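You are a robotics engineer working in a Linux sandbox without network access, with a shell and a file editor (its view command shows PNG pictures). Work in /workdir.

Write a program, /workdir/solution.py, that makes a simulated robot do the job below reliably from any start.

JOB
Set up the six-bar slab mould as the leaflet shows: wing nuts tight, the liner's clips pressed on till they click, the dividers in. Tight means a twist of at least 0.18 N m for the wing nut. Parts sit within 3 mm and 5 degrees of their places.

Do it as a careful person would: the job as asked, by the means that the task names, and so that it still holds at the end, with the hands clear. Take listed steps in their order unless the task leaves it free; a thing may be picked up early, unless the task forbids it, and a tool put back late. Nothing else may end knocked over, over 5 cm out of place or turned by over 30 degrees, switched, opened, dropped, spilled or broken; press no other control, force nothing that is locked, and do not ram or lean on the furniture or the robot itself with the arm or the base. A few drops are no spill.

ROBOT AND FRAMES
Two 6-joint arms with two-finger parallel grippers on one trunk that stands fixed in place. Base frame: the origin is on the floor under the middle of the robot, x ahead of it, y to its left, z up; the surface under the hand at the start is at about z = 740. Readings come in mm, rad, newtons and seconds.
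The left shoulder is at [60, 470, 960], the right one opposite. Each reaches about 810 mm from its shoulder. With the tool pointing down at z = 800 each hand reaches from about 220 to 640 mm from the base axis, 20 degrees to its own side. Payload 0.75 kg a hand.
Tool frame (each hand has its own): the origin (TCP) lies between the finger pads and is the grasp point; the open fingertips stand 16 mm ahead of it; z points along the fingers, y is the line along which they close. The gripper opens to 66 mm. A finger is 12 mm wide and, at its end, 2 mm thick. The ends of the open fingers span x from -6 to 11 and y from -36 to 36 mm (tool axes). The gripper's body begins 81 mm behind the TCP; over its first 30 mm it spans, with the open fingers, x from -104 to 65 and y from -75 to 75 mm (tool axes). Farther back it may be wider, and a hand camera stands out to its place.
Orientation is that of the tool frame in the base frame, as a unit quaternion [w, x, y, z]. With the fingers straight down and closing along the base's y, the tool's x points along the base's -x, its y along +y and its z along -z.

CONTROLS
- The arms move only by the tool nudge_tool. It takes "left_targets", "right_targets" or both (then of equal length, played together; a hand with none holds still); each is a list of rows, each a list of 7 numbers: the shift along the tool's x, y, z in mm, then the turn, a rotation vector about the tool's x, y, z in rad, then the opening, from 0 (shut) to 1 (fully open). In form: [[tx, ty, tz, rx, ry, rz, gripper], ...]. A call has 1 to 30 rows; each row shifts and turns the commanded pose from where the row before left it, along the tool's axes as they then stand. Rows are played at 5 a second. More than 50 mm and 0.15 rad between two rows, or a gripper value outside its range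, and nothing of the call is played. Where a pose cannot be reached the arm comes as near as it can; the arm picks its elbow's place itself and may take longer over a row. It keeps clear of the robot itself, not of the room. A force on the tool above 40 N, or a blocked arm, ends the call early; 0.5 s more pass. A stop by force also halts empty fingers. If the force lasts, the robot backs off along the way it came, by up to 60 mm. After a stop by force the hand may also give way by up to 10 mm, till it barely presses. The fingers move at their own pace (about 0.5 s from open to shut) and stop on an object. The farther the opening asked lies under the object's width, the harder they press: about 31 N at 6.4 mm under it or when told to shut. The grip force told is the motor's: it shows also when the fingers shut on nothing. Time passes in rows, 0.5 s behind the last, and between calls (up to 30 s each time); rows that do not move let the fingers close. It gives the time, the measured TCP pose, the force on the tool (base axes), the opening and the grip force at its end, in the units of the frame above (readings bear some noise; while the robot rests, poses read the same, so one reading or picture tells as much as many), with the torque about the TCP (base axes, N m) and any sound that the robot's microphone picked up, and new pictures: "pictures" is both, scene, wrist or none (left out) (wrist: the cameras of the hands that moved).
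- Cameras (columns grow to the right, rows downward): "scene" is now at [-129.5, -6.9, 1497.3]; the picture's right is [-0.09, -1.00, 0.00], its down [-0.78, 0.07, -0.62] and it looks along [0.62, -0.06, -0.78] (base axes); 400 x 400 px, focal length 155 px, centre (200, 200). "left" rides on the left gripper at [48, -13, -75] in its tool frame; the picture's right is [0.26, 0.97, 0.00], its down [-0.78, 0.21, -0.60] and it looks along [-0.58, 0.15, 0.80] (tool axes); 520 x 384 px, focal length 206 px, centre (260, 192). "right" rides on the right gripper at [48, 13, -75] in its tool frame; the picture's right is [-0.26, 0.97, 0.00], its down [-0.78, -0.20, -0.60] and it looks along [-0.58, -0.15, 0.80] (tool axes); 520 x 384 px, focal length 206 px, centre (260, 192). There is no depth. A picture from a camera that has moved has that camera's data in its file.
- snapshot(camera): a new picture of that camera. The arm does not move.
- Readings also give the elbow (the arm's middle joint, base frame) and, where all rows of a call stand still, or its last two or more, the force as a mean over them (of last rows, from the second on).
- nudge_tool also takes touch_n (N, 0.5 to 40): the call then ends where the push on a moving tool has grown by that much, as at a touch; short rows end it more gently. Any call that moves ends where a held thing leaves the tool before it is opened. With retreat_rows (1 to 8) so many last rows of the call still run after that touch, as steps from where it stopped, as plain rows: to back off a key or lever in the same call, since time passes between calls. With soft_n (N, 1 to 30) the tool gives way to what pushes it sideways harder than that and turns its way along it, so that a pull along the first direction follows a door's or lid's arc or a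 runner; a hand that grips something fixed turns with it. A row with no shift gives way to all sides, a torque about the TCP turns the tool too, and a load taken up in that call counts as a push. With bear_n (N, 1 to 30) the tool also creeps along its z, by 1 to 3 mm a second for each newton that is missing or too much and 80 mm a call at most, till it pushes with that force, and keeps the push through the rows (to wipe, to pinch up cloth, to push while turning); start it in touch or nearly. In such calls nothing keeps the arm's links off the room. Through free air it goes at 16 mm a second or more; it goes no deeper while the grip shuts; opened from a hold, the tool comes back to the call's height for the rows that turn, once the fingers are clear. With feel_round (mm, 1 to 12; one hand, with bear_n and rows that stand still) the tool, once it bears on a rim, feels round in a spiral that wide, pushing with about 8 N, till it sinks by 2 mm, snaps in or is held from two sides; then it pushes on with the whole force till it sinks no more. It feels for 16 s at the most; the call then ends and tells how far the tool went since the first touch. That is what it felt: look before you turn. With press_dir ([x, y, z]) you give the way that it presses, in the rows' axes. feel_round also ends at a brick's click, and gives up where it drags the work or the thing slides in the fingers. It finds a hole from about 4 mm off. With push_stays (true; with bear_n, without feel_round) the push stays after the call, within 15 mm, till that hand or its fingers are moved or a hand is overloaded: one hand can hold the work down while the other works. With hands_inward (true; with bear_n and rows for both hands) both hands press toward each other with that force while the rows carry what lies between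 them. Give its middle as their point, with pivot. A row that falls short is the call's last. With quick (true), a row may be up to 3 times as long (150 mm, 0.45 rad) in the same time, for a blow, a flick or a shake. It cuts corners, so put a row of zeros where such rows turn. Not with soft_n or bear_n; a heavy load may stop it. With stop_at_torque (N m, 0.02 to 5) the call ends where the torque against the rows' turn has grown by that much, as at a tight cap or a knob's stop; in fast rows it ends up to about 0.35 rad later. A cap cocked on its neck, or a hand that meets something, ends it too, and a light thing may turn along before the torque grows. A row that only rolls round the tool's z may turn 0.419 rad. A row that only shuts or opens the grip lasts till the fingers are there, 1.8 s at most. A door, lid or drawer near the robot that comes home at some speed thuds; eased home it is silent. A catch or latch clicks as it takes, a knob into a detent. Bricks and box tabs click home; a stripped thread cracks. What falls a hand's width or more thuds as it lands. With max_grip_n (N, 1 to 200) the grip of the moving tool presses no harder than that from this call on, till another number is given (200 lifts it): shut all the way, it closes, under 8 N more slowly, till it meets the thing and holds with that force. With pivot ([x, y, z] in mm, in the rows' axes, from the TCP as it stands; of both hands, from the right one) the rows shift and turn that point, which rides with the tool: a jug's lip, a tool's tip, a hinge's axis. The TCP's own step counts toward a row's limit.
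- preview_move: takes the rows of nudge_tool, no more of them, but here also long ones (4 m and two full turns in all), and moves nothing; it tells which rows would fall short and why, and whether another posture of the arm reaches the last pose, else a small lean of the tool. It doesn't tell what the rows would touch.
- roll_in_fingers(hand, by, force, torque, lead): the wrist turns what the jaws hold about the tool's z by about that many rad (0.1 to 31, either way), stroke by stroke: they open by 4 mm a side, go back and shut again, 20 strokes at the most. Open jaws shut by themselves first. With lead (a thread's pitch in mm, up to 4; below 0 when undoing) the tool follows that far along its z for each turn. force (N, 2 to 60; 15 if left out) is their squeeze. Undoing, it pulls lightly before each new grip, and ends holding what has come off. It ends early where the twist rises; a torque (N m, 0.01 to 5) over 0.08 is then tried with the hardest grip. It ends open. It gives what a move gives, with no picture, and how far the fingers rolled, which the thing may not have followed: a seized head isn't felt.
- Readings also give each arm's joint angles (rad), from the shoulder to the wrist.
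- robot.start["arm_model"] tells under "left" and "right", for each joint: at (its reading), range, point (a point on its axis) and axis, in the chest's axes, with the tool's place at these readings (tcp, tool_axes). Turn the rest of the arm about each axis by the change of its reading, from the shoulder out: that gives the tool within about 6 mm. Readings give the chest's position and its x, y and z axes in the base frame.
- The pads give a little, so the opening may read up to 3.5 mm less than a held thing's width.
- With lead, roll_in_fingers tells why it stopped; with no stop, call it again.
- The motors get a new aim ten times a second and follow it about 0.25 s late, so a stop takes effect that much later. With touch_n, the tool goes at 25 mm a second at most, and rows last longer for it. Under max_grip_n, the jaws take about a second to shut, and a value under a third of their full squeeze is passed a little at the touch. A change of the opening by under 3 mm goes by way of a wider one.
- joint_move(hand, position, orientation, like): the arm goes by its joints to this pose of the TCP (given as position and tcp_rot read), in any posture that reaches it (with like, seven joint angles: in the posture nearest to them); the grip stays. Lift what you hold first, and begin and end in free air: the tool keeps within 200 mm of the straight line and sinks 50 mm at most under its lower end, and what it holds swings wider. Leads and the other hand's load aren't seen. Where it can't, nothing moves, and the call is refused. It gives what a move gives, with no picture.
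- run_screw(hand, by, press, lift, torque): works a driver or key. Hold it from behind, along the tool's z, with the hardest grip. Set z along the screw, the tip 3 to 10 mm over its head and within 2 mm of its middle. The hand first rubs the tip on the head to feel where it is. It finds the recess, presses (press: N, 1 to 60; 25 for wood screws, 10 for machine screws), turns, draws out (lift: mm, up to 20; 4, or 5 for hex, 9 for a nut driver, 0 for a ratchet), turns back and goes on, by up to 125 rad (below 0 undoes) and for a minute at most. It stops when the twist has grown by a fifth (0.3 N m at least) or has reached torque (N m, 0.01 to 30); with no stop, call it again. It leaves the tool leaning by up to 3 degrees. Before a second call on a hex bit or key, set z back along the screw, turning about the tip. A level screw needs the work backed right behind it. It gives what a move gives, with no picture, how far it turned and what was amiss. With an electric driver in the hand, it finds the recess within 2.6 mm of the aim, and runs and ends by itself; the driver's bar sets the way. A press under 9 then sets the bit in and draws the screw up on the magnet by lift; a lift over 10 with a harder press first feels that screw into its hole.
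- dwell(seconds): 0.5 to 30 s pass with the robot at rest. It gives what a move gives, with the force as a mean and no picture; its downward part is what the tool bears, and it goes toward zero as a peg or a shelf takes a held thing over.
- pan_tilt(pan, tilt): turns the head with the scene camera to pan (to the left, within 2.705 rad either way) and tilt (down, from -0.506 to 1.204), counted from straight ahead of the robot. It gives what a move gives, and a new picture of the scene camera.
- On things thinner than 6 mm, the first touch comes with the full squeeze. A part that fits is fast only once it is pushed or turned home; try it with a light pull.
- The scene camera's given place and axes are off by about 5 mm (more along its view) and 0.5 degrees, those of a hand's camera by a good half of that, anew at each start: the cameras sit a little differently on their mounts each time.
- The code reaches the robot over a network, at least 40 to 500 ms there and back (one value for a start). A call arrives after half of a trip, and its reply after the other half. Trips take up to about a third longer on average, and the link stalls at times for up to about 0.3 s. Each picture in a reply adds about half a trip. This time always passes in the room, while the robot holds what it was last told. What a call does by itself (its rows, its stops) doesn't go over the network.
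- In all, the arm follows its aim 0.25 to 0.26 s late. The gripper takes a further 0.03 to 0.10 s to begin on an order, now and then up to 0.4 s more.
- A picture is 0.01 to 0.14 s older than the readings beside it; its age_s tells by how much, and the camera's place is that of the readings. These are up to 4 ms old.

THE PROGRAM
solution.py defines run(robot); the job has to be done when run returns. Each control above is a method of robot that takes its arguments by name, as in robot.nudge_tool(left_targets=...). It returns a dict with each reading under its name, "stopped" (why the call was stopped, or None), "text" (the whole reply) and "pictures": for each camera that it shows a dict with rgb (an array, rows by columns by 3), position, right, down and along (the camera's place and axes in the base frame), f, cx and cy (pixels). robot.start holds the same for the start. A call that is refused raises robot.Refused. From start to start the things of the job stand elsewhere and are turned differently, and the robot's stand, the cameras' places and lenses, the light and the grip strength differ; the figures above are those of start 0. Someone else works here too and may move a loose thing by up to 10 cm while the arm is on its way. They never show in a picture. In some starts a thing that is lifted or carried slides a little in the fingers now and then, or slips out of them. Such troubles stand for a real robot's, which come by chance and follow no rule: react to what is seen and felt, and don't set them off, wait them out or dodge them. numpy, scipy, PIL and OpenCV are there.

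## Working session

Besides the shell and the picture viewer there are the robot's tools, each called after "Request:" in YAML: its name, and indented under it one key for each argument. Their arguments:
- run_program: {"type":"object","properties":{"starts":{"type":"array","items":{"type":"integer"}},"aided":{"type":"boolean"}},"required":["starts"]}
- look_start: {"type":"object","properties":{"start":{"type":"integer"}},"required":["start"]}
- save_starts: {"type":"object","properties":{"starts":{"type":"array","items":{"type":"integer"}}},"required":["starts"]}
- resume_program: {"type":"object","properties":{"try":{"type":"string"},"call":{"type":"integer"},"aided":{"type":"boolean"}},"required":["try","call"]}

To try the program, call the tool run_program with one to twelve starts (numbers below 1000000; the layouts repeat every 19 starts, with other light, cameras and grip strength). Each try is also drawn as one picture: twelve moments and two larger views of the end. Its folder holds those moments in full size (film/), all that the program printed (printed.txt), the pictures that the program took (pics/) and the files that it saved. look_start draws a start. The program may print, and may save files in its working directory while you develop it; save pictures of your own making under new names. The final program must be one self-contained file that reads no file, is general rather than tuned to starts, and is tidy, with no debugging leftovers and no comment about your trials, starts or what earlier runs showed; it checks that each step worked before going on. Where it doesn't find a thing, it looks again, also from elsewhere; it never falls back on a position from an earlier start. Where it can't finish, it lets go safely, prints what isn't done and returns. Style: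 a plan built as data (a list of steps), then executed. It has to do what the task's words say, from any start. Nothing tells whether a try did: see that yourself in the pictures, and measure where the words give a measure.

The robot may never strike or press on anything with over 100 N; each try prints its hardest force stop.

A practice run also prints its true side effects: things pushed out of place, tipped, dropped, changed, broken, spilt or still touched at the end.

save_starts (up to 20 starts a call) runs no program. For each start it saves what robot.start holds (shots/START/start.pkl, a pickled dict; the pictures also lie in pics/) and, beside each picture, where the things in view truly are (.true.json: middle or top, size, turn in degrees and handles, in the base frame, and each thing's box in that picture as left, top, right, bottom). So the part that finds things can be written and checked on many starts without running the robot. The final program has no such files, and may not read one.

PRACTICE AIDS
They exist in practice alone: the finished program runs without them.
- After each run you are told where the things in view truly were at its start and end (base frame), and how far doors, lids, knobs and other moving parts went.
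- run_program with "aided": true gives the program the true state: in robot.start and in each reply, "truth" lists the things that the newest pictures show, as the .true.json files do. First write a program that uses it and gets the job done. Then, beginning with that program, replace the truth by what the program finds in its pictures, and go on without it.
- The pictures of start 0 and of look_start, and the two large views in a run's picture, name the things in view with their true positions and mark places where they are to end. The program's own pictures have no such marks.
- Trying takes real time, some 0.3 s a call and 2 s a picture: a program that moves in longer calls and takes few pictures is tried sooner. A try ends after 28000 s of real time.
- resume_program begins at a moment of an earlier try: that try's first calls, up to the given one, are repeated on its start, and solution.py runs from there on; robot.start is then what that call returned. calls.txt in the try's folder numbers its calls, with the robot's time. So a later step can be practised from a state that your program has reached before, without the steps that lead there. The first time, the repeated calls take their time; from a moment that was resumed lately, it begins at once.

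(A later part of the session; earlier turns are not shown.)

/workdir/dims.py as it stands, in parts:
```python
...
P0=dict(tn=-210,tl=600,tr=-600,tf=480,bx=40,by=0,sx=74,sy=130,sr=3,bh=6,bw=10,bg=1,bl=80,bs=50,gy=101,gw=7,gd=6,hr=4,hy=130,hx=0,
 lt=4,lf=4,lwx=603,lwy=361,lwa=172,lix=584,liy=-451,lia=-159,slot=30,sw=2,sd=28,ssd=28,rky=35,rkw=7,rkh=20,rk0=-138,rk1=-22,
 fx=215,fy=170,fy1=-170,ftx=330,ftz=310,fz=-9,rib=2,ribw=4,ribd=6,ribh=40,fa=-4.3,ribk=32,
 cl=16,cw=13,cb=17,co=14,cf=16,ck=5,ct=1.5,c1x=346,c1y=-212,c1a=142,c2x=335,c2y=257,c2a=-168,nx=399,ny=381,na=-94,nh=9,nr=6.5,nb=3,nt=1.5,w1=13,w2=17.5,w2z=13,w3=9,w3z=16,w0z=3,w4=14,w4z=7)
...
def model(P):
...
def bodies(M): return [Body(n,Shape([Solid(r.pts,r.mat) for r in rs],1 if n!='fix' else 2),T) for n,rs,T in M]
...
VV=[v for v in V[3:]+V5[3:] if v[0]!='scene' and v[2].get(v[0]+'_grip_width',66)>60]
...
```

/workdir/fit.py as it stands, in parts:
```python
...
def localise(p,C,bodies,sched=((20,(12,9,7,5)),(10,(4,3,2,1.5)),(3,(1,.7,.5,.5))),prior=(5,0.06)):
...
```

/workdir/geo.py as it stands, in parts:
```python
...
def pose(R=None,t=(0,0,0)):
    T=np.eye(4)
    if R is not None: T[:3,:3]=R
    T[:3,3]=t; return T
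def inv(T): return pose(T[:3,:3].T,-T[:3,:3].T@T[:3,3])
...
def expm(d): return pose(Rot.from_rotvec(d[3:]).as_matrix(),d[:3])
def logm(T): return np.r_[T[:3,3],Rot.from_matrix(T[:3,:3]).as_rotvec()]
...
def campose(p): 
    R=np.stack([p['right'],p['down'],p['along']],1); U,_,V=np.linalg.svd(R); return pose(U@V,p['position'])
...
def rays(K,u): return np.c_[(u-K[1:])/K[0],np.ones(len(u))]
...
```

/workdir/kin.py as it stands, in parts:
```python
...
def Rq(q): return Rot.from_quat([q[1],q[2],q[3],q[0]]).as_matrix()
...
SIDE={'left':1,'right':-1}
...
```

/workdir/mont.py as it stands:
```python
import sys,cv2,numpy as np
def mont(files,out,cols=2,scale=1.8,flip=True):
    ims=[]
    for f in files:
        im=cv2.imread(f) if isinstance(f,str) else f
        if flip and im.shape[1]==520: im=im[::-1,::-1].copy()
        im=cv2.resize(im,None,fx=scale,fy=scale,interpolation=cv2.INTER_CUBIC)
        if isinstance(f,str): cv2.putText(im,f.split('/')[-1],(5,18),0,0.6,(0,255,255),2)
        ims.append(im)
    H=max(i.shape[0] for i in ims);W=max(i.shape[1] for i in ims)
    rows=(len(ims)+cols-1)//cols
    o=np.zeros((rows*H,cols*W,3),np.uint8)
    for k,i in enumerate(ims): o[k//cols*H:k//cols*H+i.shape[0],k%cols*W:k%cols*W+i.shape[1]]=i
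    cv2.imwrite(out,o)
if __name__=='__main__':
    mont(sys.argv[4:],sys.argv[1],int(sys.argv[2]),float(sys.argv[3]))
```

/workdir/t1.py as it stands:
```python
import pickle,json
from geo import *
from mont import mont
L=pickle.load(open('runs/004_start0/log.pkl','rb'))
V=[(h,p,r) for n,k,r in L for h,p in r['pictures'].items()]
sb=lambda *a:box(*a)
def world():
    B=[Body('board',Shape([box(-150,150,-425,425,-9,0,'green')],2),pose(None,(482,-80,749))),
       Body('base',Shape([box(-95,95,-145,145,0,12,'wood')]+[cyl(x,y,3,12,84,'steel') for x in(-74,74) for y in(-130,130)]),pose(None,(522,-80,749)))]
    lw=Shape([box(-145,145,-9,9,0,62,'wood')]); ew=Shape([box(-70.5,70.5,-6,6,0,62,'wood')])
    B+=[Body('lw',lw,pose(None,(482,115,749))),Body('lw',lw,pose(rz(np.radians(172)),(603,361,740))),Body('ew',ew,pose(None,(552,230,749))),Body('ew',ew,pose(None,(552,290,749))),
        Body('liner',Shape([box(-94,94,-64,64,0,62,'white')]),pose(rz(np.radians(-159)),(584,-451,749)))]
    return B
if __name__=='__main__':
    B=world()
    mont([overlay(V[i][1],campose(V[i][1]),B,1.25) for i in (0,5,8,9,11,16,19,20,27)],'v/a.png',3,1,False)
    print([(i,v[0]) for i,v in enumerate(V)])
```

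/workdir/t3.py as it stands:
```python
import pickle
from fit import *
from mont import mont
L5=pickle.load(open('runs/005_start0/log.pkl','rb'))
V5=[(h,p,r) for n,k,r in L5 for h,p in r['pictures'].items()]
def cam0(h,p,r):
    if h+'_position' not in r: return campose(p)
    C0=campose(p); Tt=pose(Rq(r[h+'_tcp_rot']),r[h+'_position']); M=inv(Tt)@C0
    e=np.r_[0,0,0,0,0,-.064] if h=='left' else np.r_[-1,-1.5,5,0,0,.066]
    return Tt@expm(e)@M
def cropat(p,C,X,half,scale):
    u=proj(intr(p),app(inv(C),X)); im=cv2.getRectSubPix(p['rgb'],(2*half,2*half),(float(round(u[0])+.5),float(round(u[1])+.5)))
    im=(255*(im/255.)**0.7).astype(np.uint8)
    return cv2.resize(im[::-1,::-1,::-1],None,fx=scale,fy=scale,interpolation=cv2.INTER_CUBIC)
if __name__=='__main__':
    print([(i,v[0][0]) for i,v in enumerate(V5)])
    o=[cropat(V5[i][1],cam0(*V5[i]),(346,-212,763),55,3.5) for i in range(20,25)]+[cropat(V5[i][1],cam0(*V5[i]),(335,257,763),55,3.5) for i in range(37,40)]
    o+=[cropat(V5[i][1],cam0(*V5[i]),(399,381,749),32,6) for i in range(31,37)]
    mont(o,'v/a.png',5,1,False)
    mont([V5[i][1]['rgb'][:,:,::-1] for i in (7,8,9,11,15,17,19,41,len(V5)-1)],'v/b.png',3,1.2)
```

View /workdir/v/a.png

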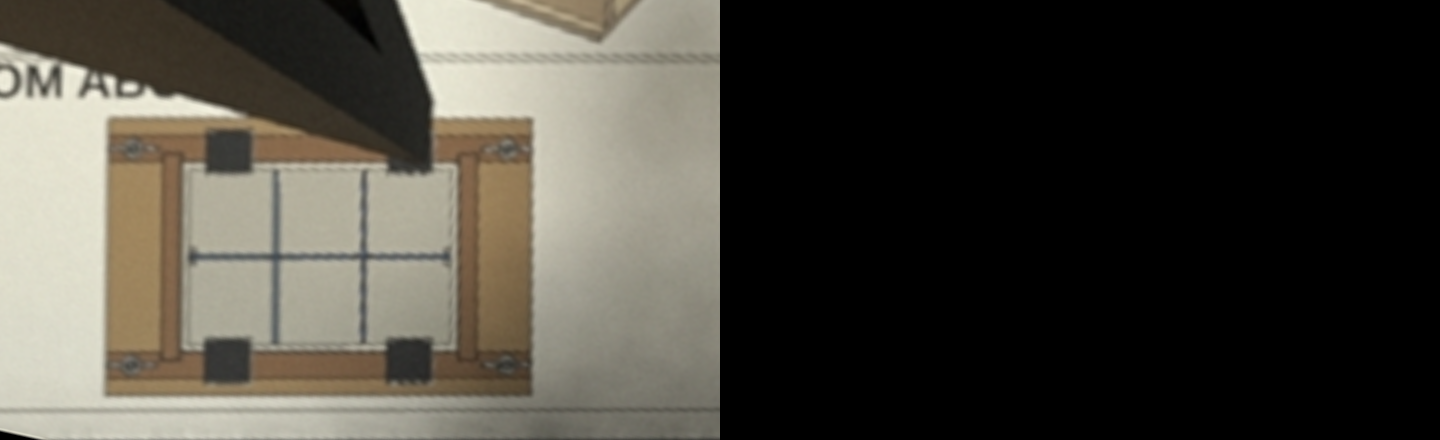

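View /workdir/v/b.png

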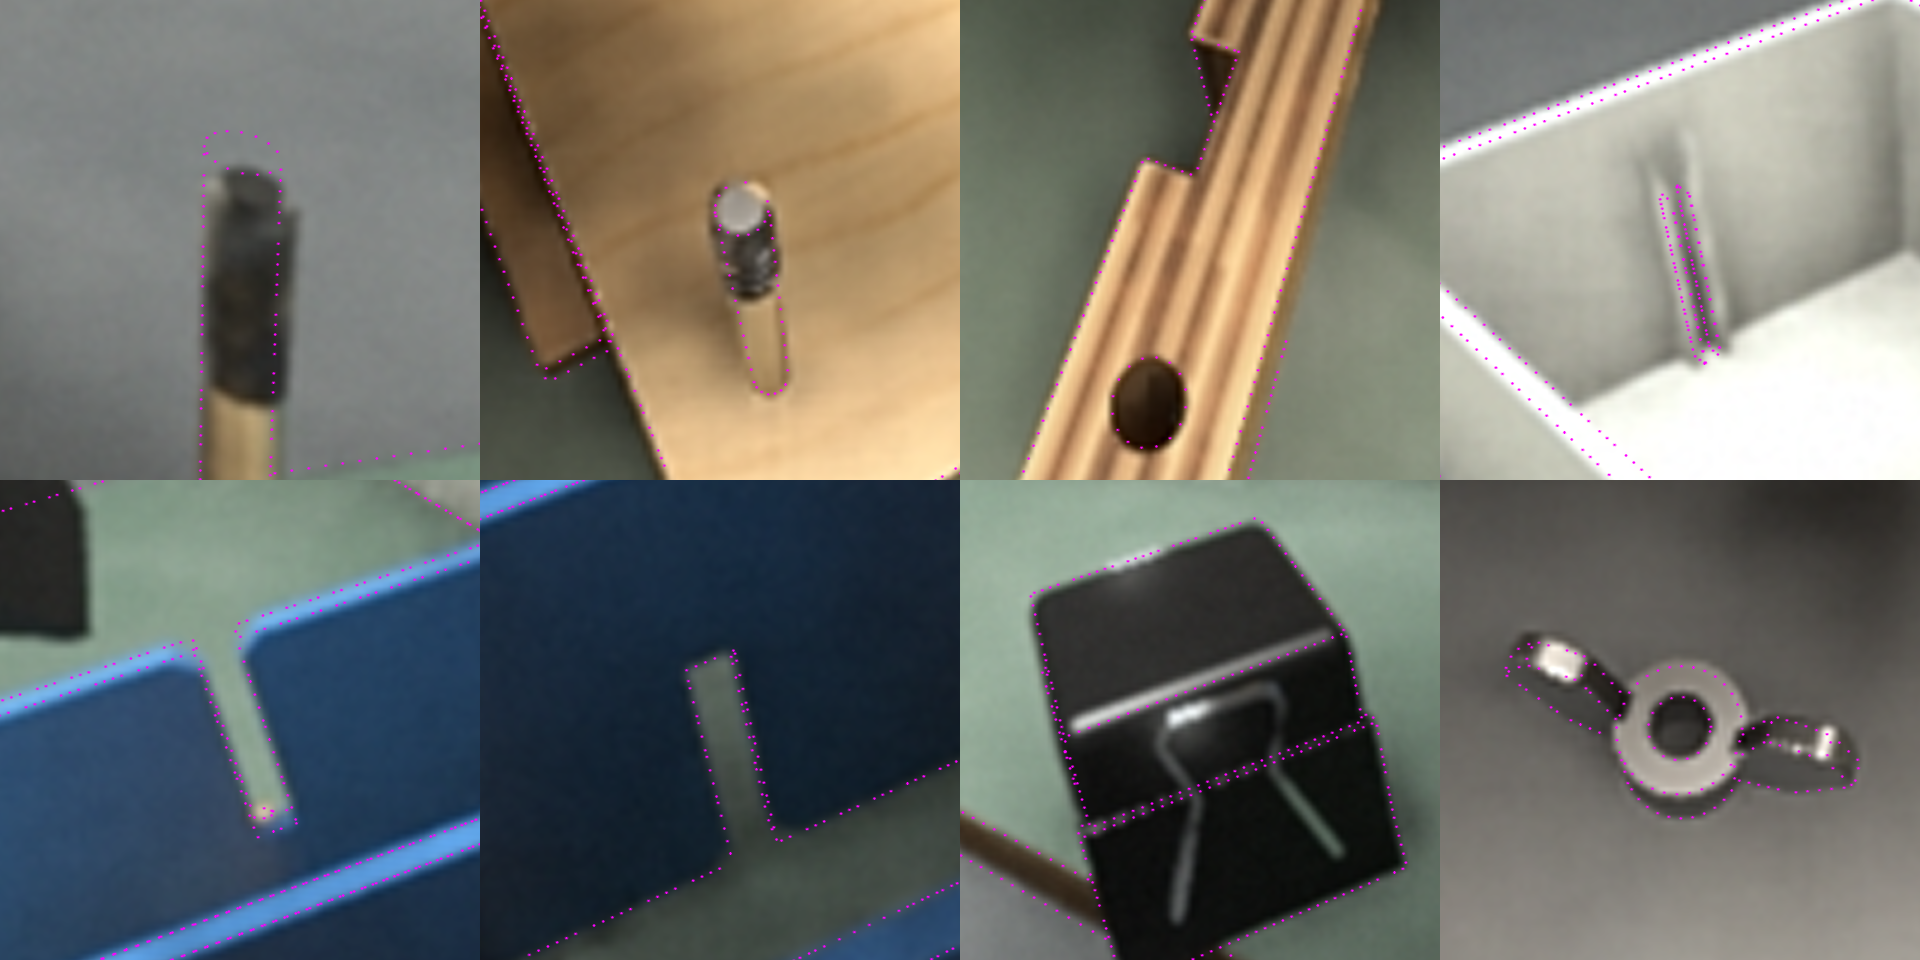

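```bash
cd /workdir
cat > t6.py <<'E'
from dims import *
from scipy.optimize import least_squares
import dims
B=[b for b in bodies(model(P0)) if b.name not in('leaf','nut')]
np.set_printoptions(precision=2,suppress=True,linewidth=200)
def frames(h,q):
    s=SIDE[h]; R=rz(-s*q[0]); p=np.array([60,470*s,960.]); F=[(p,np.array([0,0,-s]))]; F.append((p,R[:,1])); R=R@ry(q[1]); p1=p+R@[60,0,300]
    F.append((p1,R[:,1])); R=R@ry(q[2]); p2=p1+R@[0,0,300]; F.append((p2,-s*R[:,2])); R=R@rz(-s*q[3]); F.append((p2,R[:,1])); R=R@ry(q[4]); F.append((p2,-s*R[:,2])); R=R@rz(-s*q[5])
    return F,p,p1,p2,R
def grav(h,q):
    F,p,p1,p2,R=frames(h,q); ms=[(1,0.8,p+(p1-p)*.7),(2,0.75,p1+(p2-p1)*.65),(5,0.9,p2+R@[-8,0,90])]
    return np.array([sum(np.cross(c-F[j][0],[0,0,-9.81e-3*m])@F[j][1] for k,m,c in ms if k>=j) for j in range(6)])
for h in('left','right'):
    I=[i for i,v in enumerate(VV) if v[0]==h]
    Ms=[inv(pose(Rq(VV[i][2][h+'_tcp_rot']),VV[i][2][h+'_position']))@campose(VV[i][1]) for i in I]
    M=pose(Rot.from_matrix([m[:3,:3] for m in Ms]).mean().as_matrix(),np.mean([m[:3,3] for m in Ms],0)); print(h,M[:3,3],np.round(M[:3,:3].T,4).tolist(),np.std([m[:3,3] for m in Ms],0))
    D=[]
    for i in I:
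        T=campose(VV[i][1])@inv(M); q=ik(h,T[:3,3],T[:3,:3]); C,H,S=localise(VV[i][1],CS[i],B,((3,(1,.7,.5)),))
        if np.sqrt(np.diag(np.linalg.inv(H)))[:3].max()<.6: D.append((i,q,C,H,grav(h,q),VV[i][2]))
    def pred(x,q,g):
        p,R=fk(h,q+x[:6]+x[6:12]*g+x[24:30]*np.tanh(g/.02)); O=pose(None,(60,470*SIDE[h],960)); return O@expm(x[12:18])@inv(O)@pose(R,p)@expm(x[18:24])@M
    for name,sig in(('off',np.r_[[.05]*6,[1e-6]*6,[1e-3]*3,[1e-6]*3,[3]*3,[.005]*3,[1e-6]*6]),('off+g',np.r_[[.05]*6,[.02]*6,[1e-3]*3,[1e-6]*3,[3]*3,[.005]*3,[1e-6]*6]),('all',np.r_[[.05]*6,[.02]*6,[3]*3,[.005]*3,[3]*3,[.005]*3,[.01]*6])):
        def res(x): return np.concatenate([logm(M@inv(pred(x*sig,q,g))@C@inv(M))/np.r_[[.4]*3,[.002]*3] for i,q,C,H,g,r in D]+[x])
        x=least_squares(res,np.zeros(30),loss='soft_l1').x; e=res(x)[:-30].reshape(-1,6)*np.r_[[.4]*3,[.1146]*3]; x=x*sig
        print(name,len(D),'rms',e.std(0)); print('  off',np.degrees(x[:6]),'comp',np.degrees(x[6:12]),'base',x[12:15],np.degrees(x[15:18]),'mount',x[18:21],np.degrees(x[21:24]),'lash',np.degrees(x[24:]))
    for (i,q,C,H,g,r),ee in list(zip(D,e))[::2]: print(i,ee,q,np.array(r[h+'_force']))
E
python3 t6.py
```

```text
left [ 47.79 -13.02 -74.76] [[0.2552, 0.9669, 0.0001], [-0.776, 0.2048, -0.5966], [-0.5768, 0.1521, 0.8026]] [0.32 0.36 0.25]
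off 27 rms [0.5  0.6  0.42 0.18 0.1  0.09]
  off [ 0.37 -0.12  0.33 -0.76 -0.63  4.1 ] comp [-0.  0.  0.  0.  0.  0.] base [-0.  0.  0.] [ 0. -0.  0.] mount [ 0.21  1.5  -0.39] [-0.12  0.17 -0.02] lash [ 0. -0. -0.  0.  0. -0.]
off+g 27 rms [0.48 0.61 0.39 0.17 0.09 0.09]
  off [ 0.36 -0.47  0.48 -0.76 -0.63  4.09] comp [ 0.    0.03 -0.02  0.06  0.18  0.01] base [-0.  0.  0.] [ 0. -0.  0.] mount [0.16 1.47 0.14] [-0.14  0.19 -0.02] lash [ 0.  0.  0. -0. -0.  0.]
all 27 rms [0.25 0.44 0.35 0.14 0.08 0.07]
  off [ 0.14 -0.06  0.05 -0.7  -0.54  3.87] comp [-0.   -0.   -0.02  0.02  0.08  0.01] base [-2.54 -0.76  1.06] [ 0.22  0.13 -0.  ] mount [-0.05  1.6   0.21] [-0.08  0.17 -0.02] lash [ 0.   -0.    0.    0.01 -0.01  0.14]
0 [-0.46 -0.24  0.47 -0.14 -0.07  0.03] [0.6  0.18 1.75 0.   1.24 0.61] [ 5.2 -2.9 -0.4]
3 [ 0.31 -0.17 -0.54  0.01 -0.03  0.01] [ 0.95  0.61  1.29 -0.23  1.14  1.04] [ 5.1 -6.4 -1.2]
5 [ 0.02  0.15 -0.12  0.08  0.09  0.02] [ 0.75  0.75  1.01  0.    1.42 -0.03] [ 4.8 -5.1 -1.8]
7 [ 0.04  1.11  0.16  0.36  0.07 -0.09] [ 0.65  0.74  1.14  0.48  1.03 -1.11] [ 4.  -3.3 -1.6]
9 [-0.1   0.31  0.31  0.07  0.01  0.02] [ 0.59  0.96  0.6   0.    1.61 -1.76] [-6.2  3.7  1. ]
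11 [-0.09  0.11  0.06  0.01  0.06  0.03] [0.52 0.81 0.91 0.   1.46 2.08] [ 7.9 -4.7 -1. ]
43 [-0.31 -0.57 -0.18 -0.14  0.18  0.03] [ 0.72  0.71  1.19 -0.21  0.62  0.34] [-6.1  5.7 -0.1]
45 [ 0.21  0.02  0.12  0.12 -0.02 -0.  ] [ 0.26  0.36  2.04 -0.    0.74  0.19] [ 1.3 -0.1  2.4]
48 [ 0.26 -0.24  0.21 -0.18 -0.05 -0.04] [ 0.29  0.34  2.08 -0.    0.73 -1.34] [1.7 0.6 0.8]
50 [-0.06  0.14  0.26 -0.05 -0.07 -0.08] [ 0.22  0.35  2.06 -0.    0.74  0.94] [0.4 1.  2.7]
52 [-0.42  0.    0.25 -0.03  0.   -0.04] [ 1.06  0.26  2.38 -1.25  0.7   2.34] [ 0.5 -0.6  2.5]
54 [ 0.16  0.04 -0.23 -0.05 -0.04  0.01] [ 0.8   0.6   1.38 -0.    1.17  0.8 ] [ 0.8 -0.7  1.7]
56 [-0.11  0.14  0.27  0.16  0.11 -0.1 ] [ 0.72  0.38  1.82  0.63  0.69 -1.3 ] [ 1.1 -0.8  1.1]
58 [-0.15  0.39 -0.13  0.12  0.08  0.01] [0.83 1.1  0.39 0.   1.68 0.03] [-4.4  4.5  0.1]Traceback (most recent call last):
  File "/workdir/t6.py", line 15, in <module>
    Ms=[inv(pose(Rq(VV[i][2][h+'_tcp_rot']),VV[i][2][h+'_position']))@campose(VV[i][1]) for i in I]
                    ~~~~~~~~^^^^^^^^^^^^^^
KeyError: 'right_tcp_rot'
```

```bash
cd /workdir; sed -i "s/if v\[0\]==h\]/if v[0]==h and h+'_position' in v[2]]/" t6.py; python3 t6.py | sed -n '/^right/,$p'; python3 - <<'E'
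import pickle,numpy as np
from geo import *
for s in range(0,19,3):
    r=pickle.load(open(f'shots/{s}/start.pkl','rb'))
    for h in SIDE:
        am=r['arm_model'][h]; M=inv(pose(Rq(r[h+'_tcp_rot']),r[h+'_position']))@campose(r['pictures'][h]); print(s,h,np.round(M[:3,3],1),np.round(M[:3,2],3),r['pictures'][h]['f'],end=' | ')
    print(r['pictures']['scene']['position'],r['pictures']['scene']['f'],r['chest position'])
E
```

```text
right [ 48.36  12.53 -74.56] [[-0.2568, 0.9665, 0.0002], [-0.7755, -0.206, -0.5968], [-0.5767, -0.1535, 0.8024]] [0.32 0.33 0.15]
off 28 rms [0.51 0.4  0.69 0.24 0.21 0.11]
  off [-0.43 -0.04  0.06  1.16 -0.18  2.97] comp [-0.  0.  0.  0. -0. -0.] base [-0. -0.  0.] [-0. -0.  0.] mount [-1.64 -1.73  5.66] [-0.12 -0.06  0.02] lash [-0.  0.  0.  0. -0.  0.]
off+g 28 rms [0.48 0.39 0.69 0.25 0.22 0.11]
  off [-0.43 -0.14  0.04  1.16 -0.21  2.96] comp [-0.    0.01  0.01 -0.04 -0.17 -0.02] base [-0. -0.  0.] [-0. -0. -0.] mount [-1.6  -1.74  5.61] [-0.12 -0.04  0.02] lash [-0.  0.  0.  0. -0. -0.]
all 28 rms [0.42 0.3  0.38 0.23 0.18 0.1 ]
  off [-0.48  0.46 -0.25  1.32 -0.29  2.86] comp [-0.   -0.02  0.05  0.05 -0.15 -0.01] base [-0.93  0.03  1.92] [-0.16 -0.22 -0.  ] mount [-1.64 -1.69  6.45] [-0.21 -0.05  0.02] lash [-0.    0.02 -0.01  0.   -0.   -0.1 ]
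1 [ 0.6   0.35 -0.75  0.02 -0.03  0.1 ] [0.69 0.05 1.91 0.   1.21 0.68] [3.3 2.8 0.4]
14 [ 0.24 -0.3   0.11 -0.08 -0.08 -0.04] [ 0.9   0.5   1.47 -0.23  1.06  1.01] [ 4.5  5.  -1. ]
16 [-0.14 -0.35  0.29  0.06 -0.14 -0.09] [ 0.76  0.72  1.04 -0.    1.41 -0.02] [-6.1 -5.2 -1.1]
18 [ 0.8  -0.2  -0.92 -0.23 -0.1  -0.  ] [ 0.61  0.64  1.27  0.51  1.   -1.19] [1.  1.1 2.2]
20 [-0.02 -0.07  0.12  0.03 -0.03  0.08] [ 0.43  0.68  1.11  0.    1.37 -1.92] [-6.7 -3.6  0. ]
22 [-0.69 -0.16 -0.47 -0.03  0.53  0.05] [0.34 0.32 1.73 0.   1.13 1.91] [ 4.8  1.4 -1.6]
24 [-0.14 -0.02 -0.04  0.09  0.05  0.04] [ 0.06  0.6   1.32 -0.    1.24 -1.86] [-4.   1.3  0.5]
29 [ 0.17  0.48 -0.23  0.12  0.02 -0.01] [ 0.39 -0.05  2.52 -1.17  0.24  1.48] [2.2 0.2 1.1]
31 [-0.03  0.13  0.07  0.    0.03 -0.04] [-0.11  0.24  2.11  0.73  1.01 -2.15] [1.4 0.7 3.2]
33 [-0.18  0.37  0.24  0.09 -0.05  0.02] [ 0.3   0.39  1.76 -0.    1.    0.3 ] [1.  1.5 2.4]
35 [-0.01 -0.69 -0.09 -1.06  0.09 -0.25] [ 0.04  0.77  1.15  0.14  0.92 -0.39] [ 1.5 -0.1  2. ]
37 [-0.19 -0.25 -0.04 -0.04 -0.02  0.04] [ 0.05  0.42  1.73 -0.    1.01 -1.86] [ 0.6 -0.3  1.4]
39 [-0.16 -0.67  0.47 -0.39  0.19 -0.14] [ 0.74  0.4   1.88 -0.    0.87 -0.16] [ 0.8 -0.2  1.5]
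41 [-0.68  0.21  0.84  0.07  0.02 -0.35] [ 1.1   0.48  1.95 -0.81  1.05  2.31] [0.2 1.5 1.7]
0 left [ 47.7 -13.4 -74.8] [-0.576  0.152  0.803] 205.7 | 0 right [ 48.1  12.2 -74.4] [-0.577 -0.152  0.803] 205.7 | [-129.5   -6.9 1497.3] 155.1 [0.2, 0.1, 959.9]
3 left [ 48.9 -12.5 -74.8] [-0.578  0.151  0.802] 205.7 | 3 right [ 48.2  13.3 -74.6] [-0.577 -0.153  0.803] 205.7 | [-129.7    2.1 1496.7] 202.4 [-0.1, 0.0, 960.0]
6 left [ 47.4 -13.  -74.7] [-0.576  0.153  0.803] 205.7 | 6 right [ 48.   12.4 -74.6] [-0.575 -0.154  0.803] 205.7 | [-128.3    5.  1498.7] 163.4 [0.1, 0.2, 960.2]
9 left [ 48.7 -13.6 -74.8] [-0.577  0.154  0.802] 205.7 | 9 right [ 48.9  12.4 -74.5] [-0.577 -0.151  0.803] 205.7 | [-134.9    8.7 1490.9] 165.2 [-0.1, 0.1, 959.8]
12 left [ 47.7 -12.3 -74.6] [-0.577  0.152  0.802] 205.7 | 12 right [ 47.4  12.7 -74.3] [-0.578 -0.153  0.802] 205.7 | [-1.3380e+02  1.0000e+00  1.4918e+03] 197.2 [0.0, -0.1, 959.8]
15 left [ 47.5 -12.7 -75.1] [-0.577  0.151  0.803] 205.7 | 15 right [ 48.3  12.9 -74.2] [-0.578 -0.152  0.802] 205.7 | [-136.9    2.2 1488.2] 151.8 [0.0, -0.0, 959.9]
18 left [ 48.8 -12.6 -75.1] [-0.576  0.153  0.803] 205.7 | 18 right [ 48.6  13.  -74.5] [-0.575 -0.153  0.803] 205.7 | [-1.2130e+02 -1.5000e+00  1.5099e+03] 183.6 [-0.0, -0.1, 959.9]
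```

```bash
cd /workdir; cat > t7.py <<'E'
from t3 import *
o=[]
for i in (25,27,29):
    im=V5[i][1]['rgb'][::-1,::-1,::-1]; im=(255*(im/255.)**0.5).astype(np.uint8)[:290]
    im=cv2.resize(im,None,fx=1.9,fy=1.9,interpolation=cv2.INTER_CUBIC)
    for x in range(0,520,50): cv2.line(im,(int((x+.5)*1.9),0),(int((x+.5)*1.9),12),(0,255,255)); cv2.putText(im,str(x),(int(x*1.9),24),0,.4,(0,255,255))
    o.append(im); print(V5[i][2]['left_grip_width'])
for i in (3,5,7):
    im=V5[i][1]['rgb'][::-1,::-1,::-1]; im=(255*(im/255.)**0.5).astype(np.uint8)[:290]
    o.append(cv2.resize(im,None,fx=1.9,fy=1.9,interpolation=cv2.INTER_CUBIC)); print(V5[i][2]['right_grip_width'])
mont([o[k] for k in (0,3,1,4,2,5)],'v/a.png',2,1,False)
print([v[2].get('left_grip_width') for v in V5[25:31]],[v[2].get('right_grip_width') for v in V5[3:9]])
E
python3 t7.py
```

```text
66.0
33.0
0.0
66.0
33.0
0.0
[66.0, 50.2, 33.0, 17.2, 0.0, 66.0] [66.0, 50.2, 33.0, 17.2, 0.0, 66.0]
```

View /workdir/v/a.png

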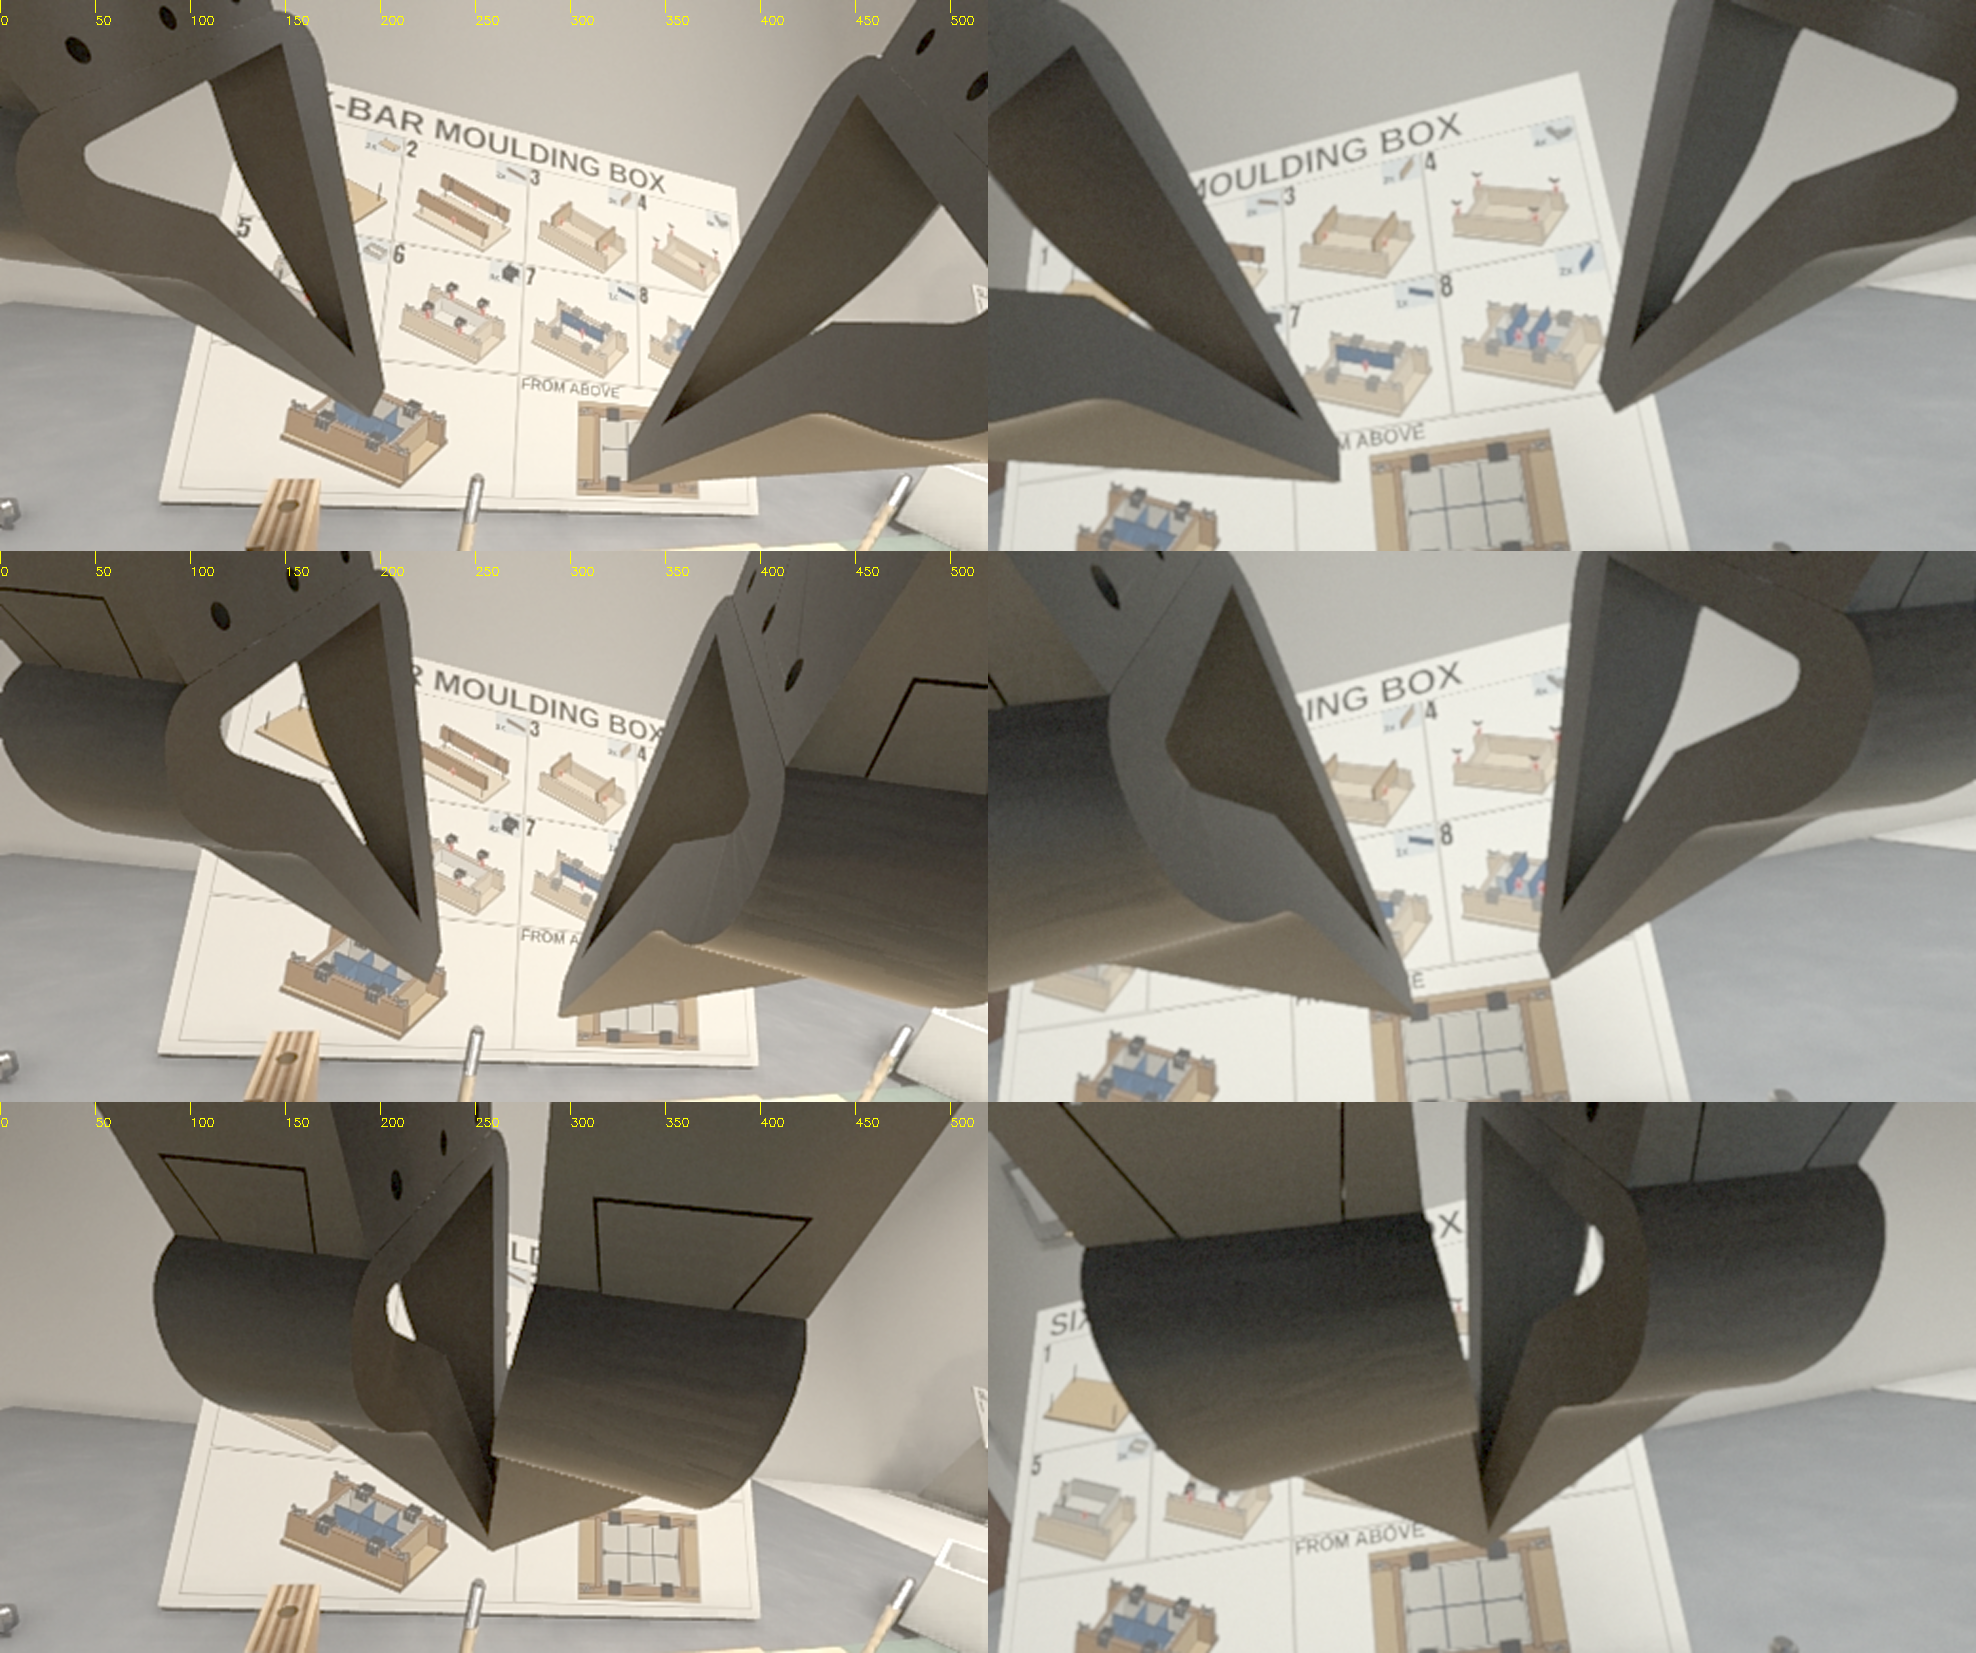

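```bash
cd /workdir; cat > t8.py <<'E'
from t3 import *
np.set_printoptions(precision=1,suppress=True)
ML=pose(np.array([[0.2552, 0.9669, 0.0001], [-0.776, 0.2048, -0.5966], [-0.5768, 0.1521, 0.8026]]).T,(48,-13,-75))
ML=expm(np.r_[0,1.55,0.2,np.radians([-.1,.17,0])])@ML
K=np.array([205.7,259.5,191.5])
def ray(x,y,w,s):
    d=ML[:3,:3]@rays(K,np.array([[519-(x/1.9-.25),383-(y/1.9-.25)]]))[0]; o=ML[:3,3]-[0,s*w/2,0]; return o*[1,s,1],d*[1,s,1]
def tri(*rs):
    A=sum(np.eye(3)-np.outer(d,d)/(d@d) for o,d in rs); b=sum((np.eye(3)-np.outer(d,d)/(d@d))@o for o,d in rs); X=np.linalg.solve(A,b)
    return X,np.array([np.linalg.norm(np.cross(X-o,d))/np.linalg.norm(d) for o,d in rs])
D=dict(A=[(384,387,66,1),(441,401,33,1),(629,445,66,-1),(566,434,33,-1)],B=[(375,415,66,1),(431,430,33,1),(492,449,0,1),(629,481,66,-1),(559,465,33,-1)],
C=[(190,280,66,1),(297,302,33,1),(428,330,0,1),(815,413,66,-1),(658,380,33,-1)],D=[(107,273,66,1),(205,294,33,1),(285,318,0,1),(808,430,33,-1),(640,396,0,-1)],
E=[(45,108,66,1),(188,134,33,1),(365,160,0,1),(784,215,33,-1),(535,185,0,-1)],F=[(22,113,33,1),(175,133,0,1),(806,217,0,-1)],G=[(285,12,66,1),(878,57,66,-1),(733,46,33,-1)],
W=[(354,355,66,1),(419,369,33,1),(663,425,66,-1),(583,408,33,-1)],W2=[(283,44,66,1),(379,53,33,1),(858,96,66,-1),(717,85,33,-1)])
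for k,v in D.items(): print(k,*tri(*[ray(*a) for a in v]))
def onplane(x,y,w,s,yy=0):
    o,d=ray(x,y,w,s); return o+d*(yy-o[1])/d[1]
for pt in [(325,85),(318,40),(303,18),(150,278),(100,265),(50,235),(20,185),(20,140),(45,108)]: print(pt,onplane(*pt,66,1))
for pt in [(700,407),(745,380),(785,320),(803,260)]: print(pt,onplane(*pt,0,-1,31))
E
python3 t8.py
```

```text
A [-3.   1.3 19. ] [0.6 0.5 0.1 0.9]
B [ 6.   0.8 19.9] [0.9 0.5 1.1 1.1 0.6]
C [ 19.3   5.5 -39.2] [0.3 0.3 1.2 0.5 0.9]
D [ 19.6  22.7 -36.5] [1.  1.2 1.8 0.7 1.1]
E [ 18.8   7.5 -59.2] [0.6 0.1 0.5 0.8 0.4]
F [ 18.9  26.1 -59.2] [0.3 0.4 0.1]
G [-24.4   9.9 -58. ] [0.3 0.7 0.3]
W [ 0.6  3.  -0.4] [0.2 0.4 0.4 0.4]
W2 [-20.2   8.7 -54.8] [0.1 0.4 0.5 0.2]
(325, 85) [-15.7   0.  -51.4]
(318, 40) [-17.3  -0.  -56.7]
(303, 18) [-15.3   0.  -59.6]
(150, 278) [ 25.6   0.  -46.4]
(100, 265) [ 28.3   0.  -50.3]
(50, 235) [ 29.4   0.  -54.5]
(20, 185) [ 28.2   0.  -58.3]
(20, 140) [ 25.8   0.  -60.7]
(45, 108) [ 22.5   0.  -61.8]
(700, 407) [ 15.8  31.  -30.4]
(745, 380) [ 19.   31.  -41.1]
(785, 320) [ 17.4  31.  -48.6]
(803, 260) [ 13.5  31.  -52.4]
```

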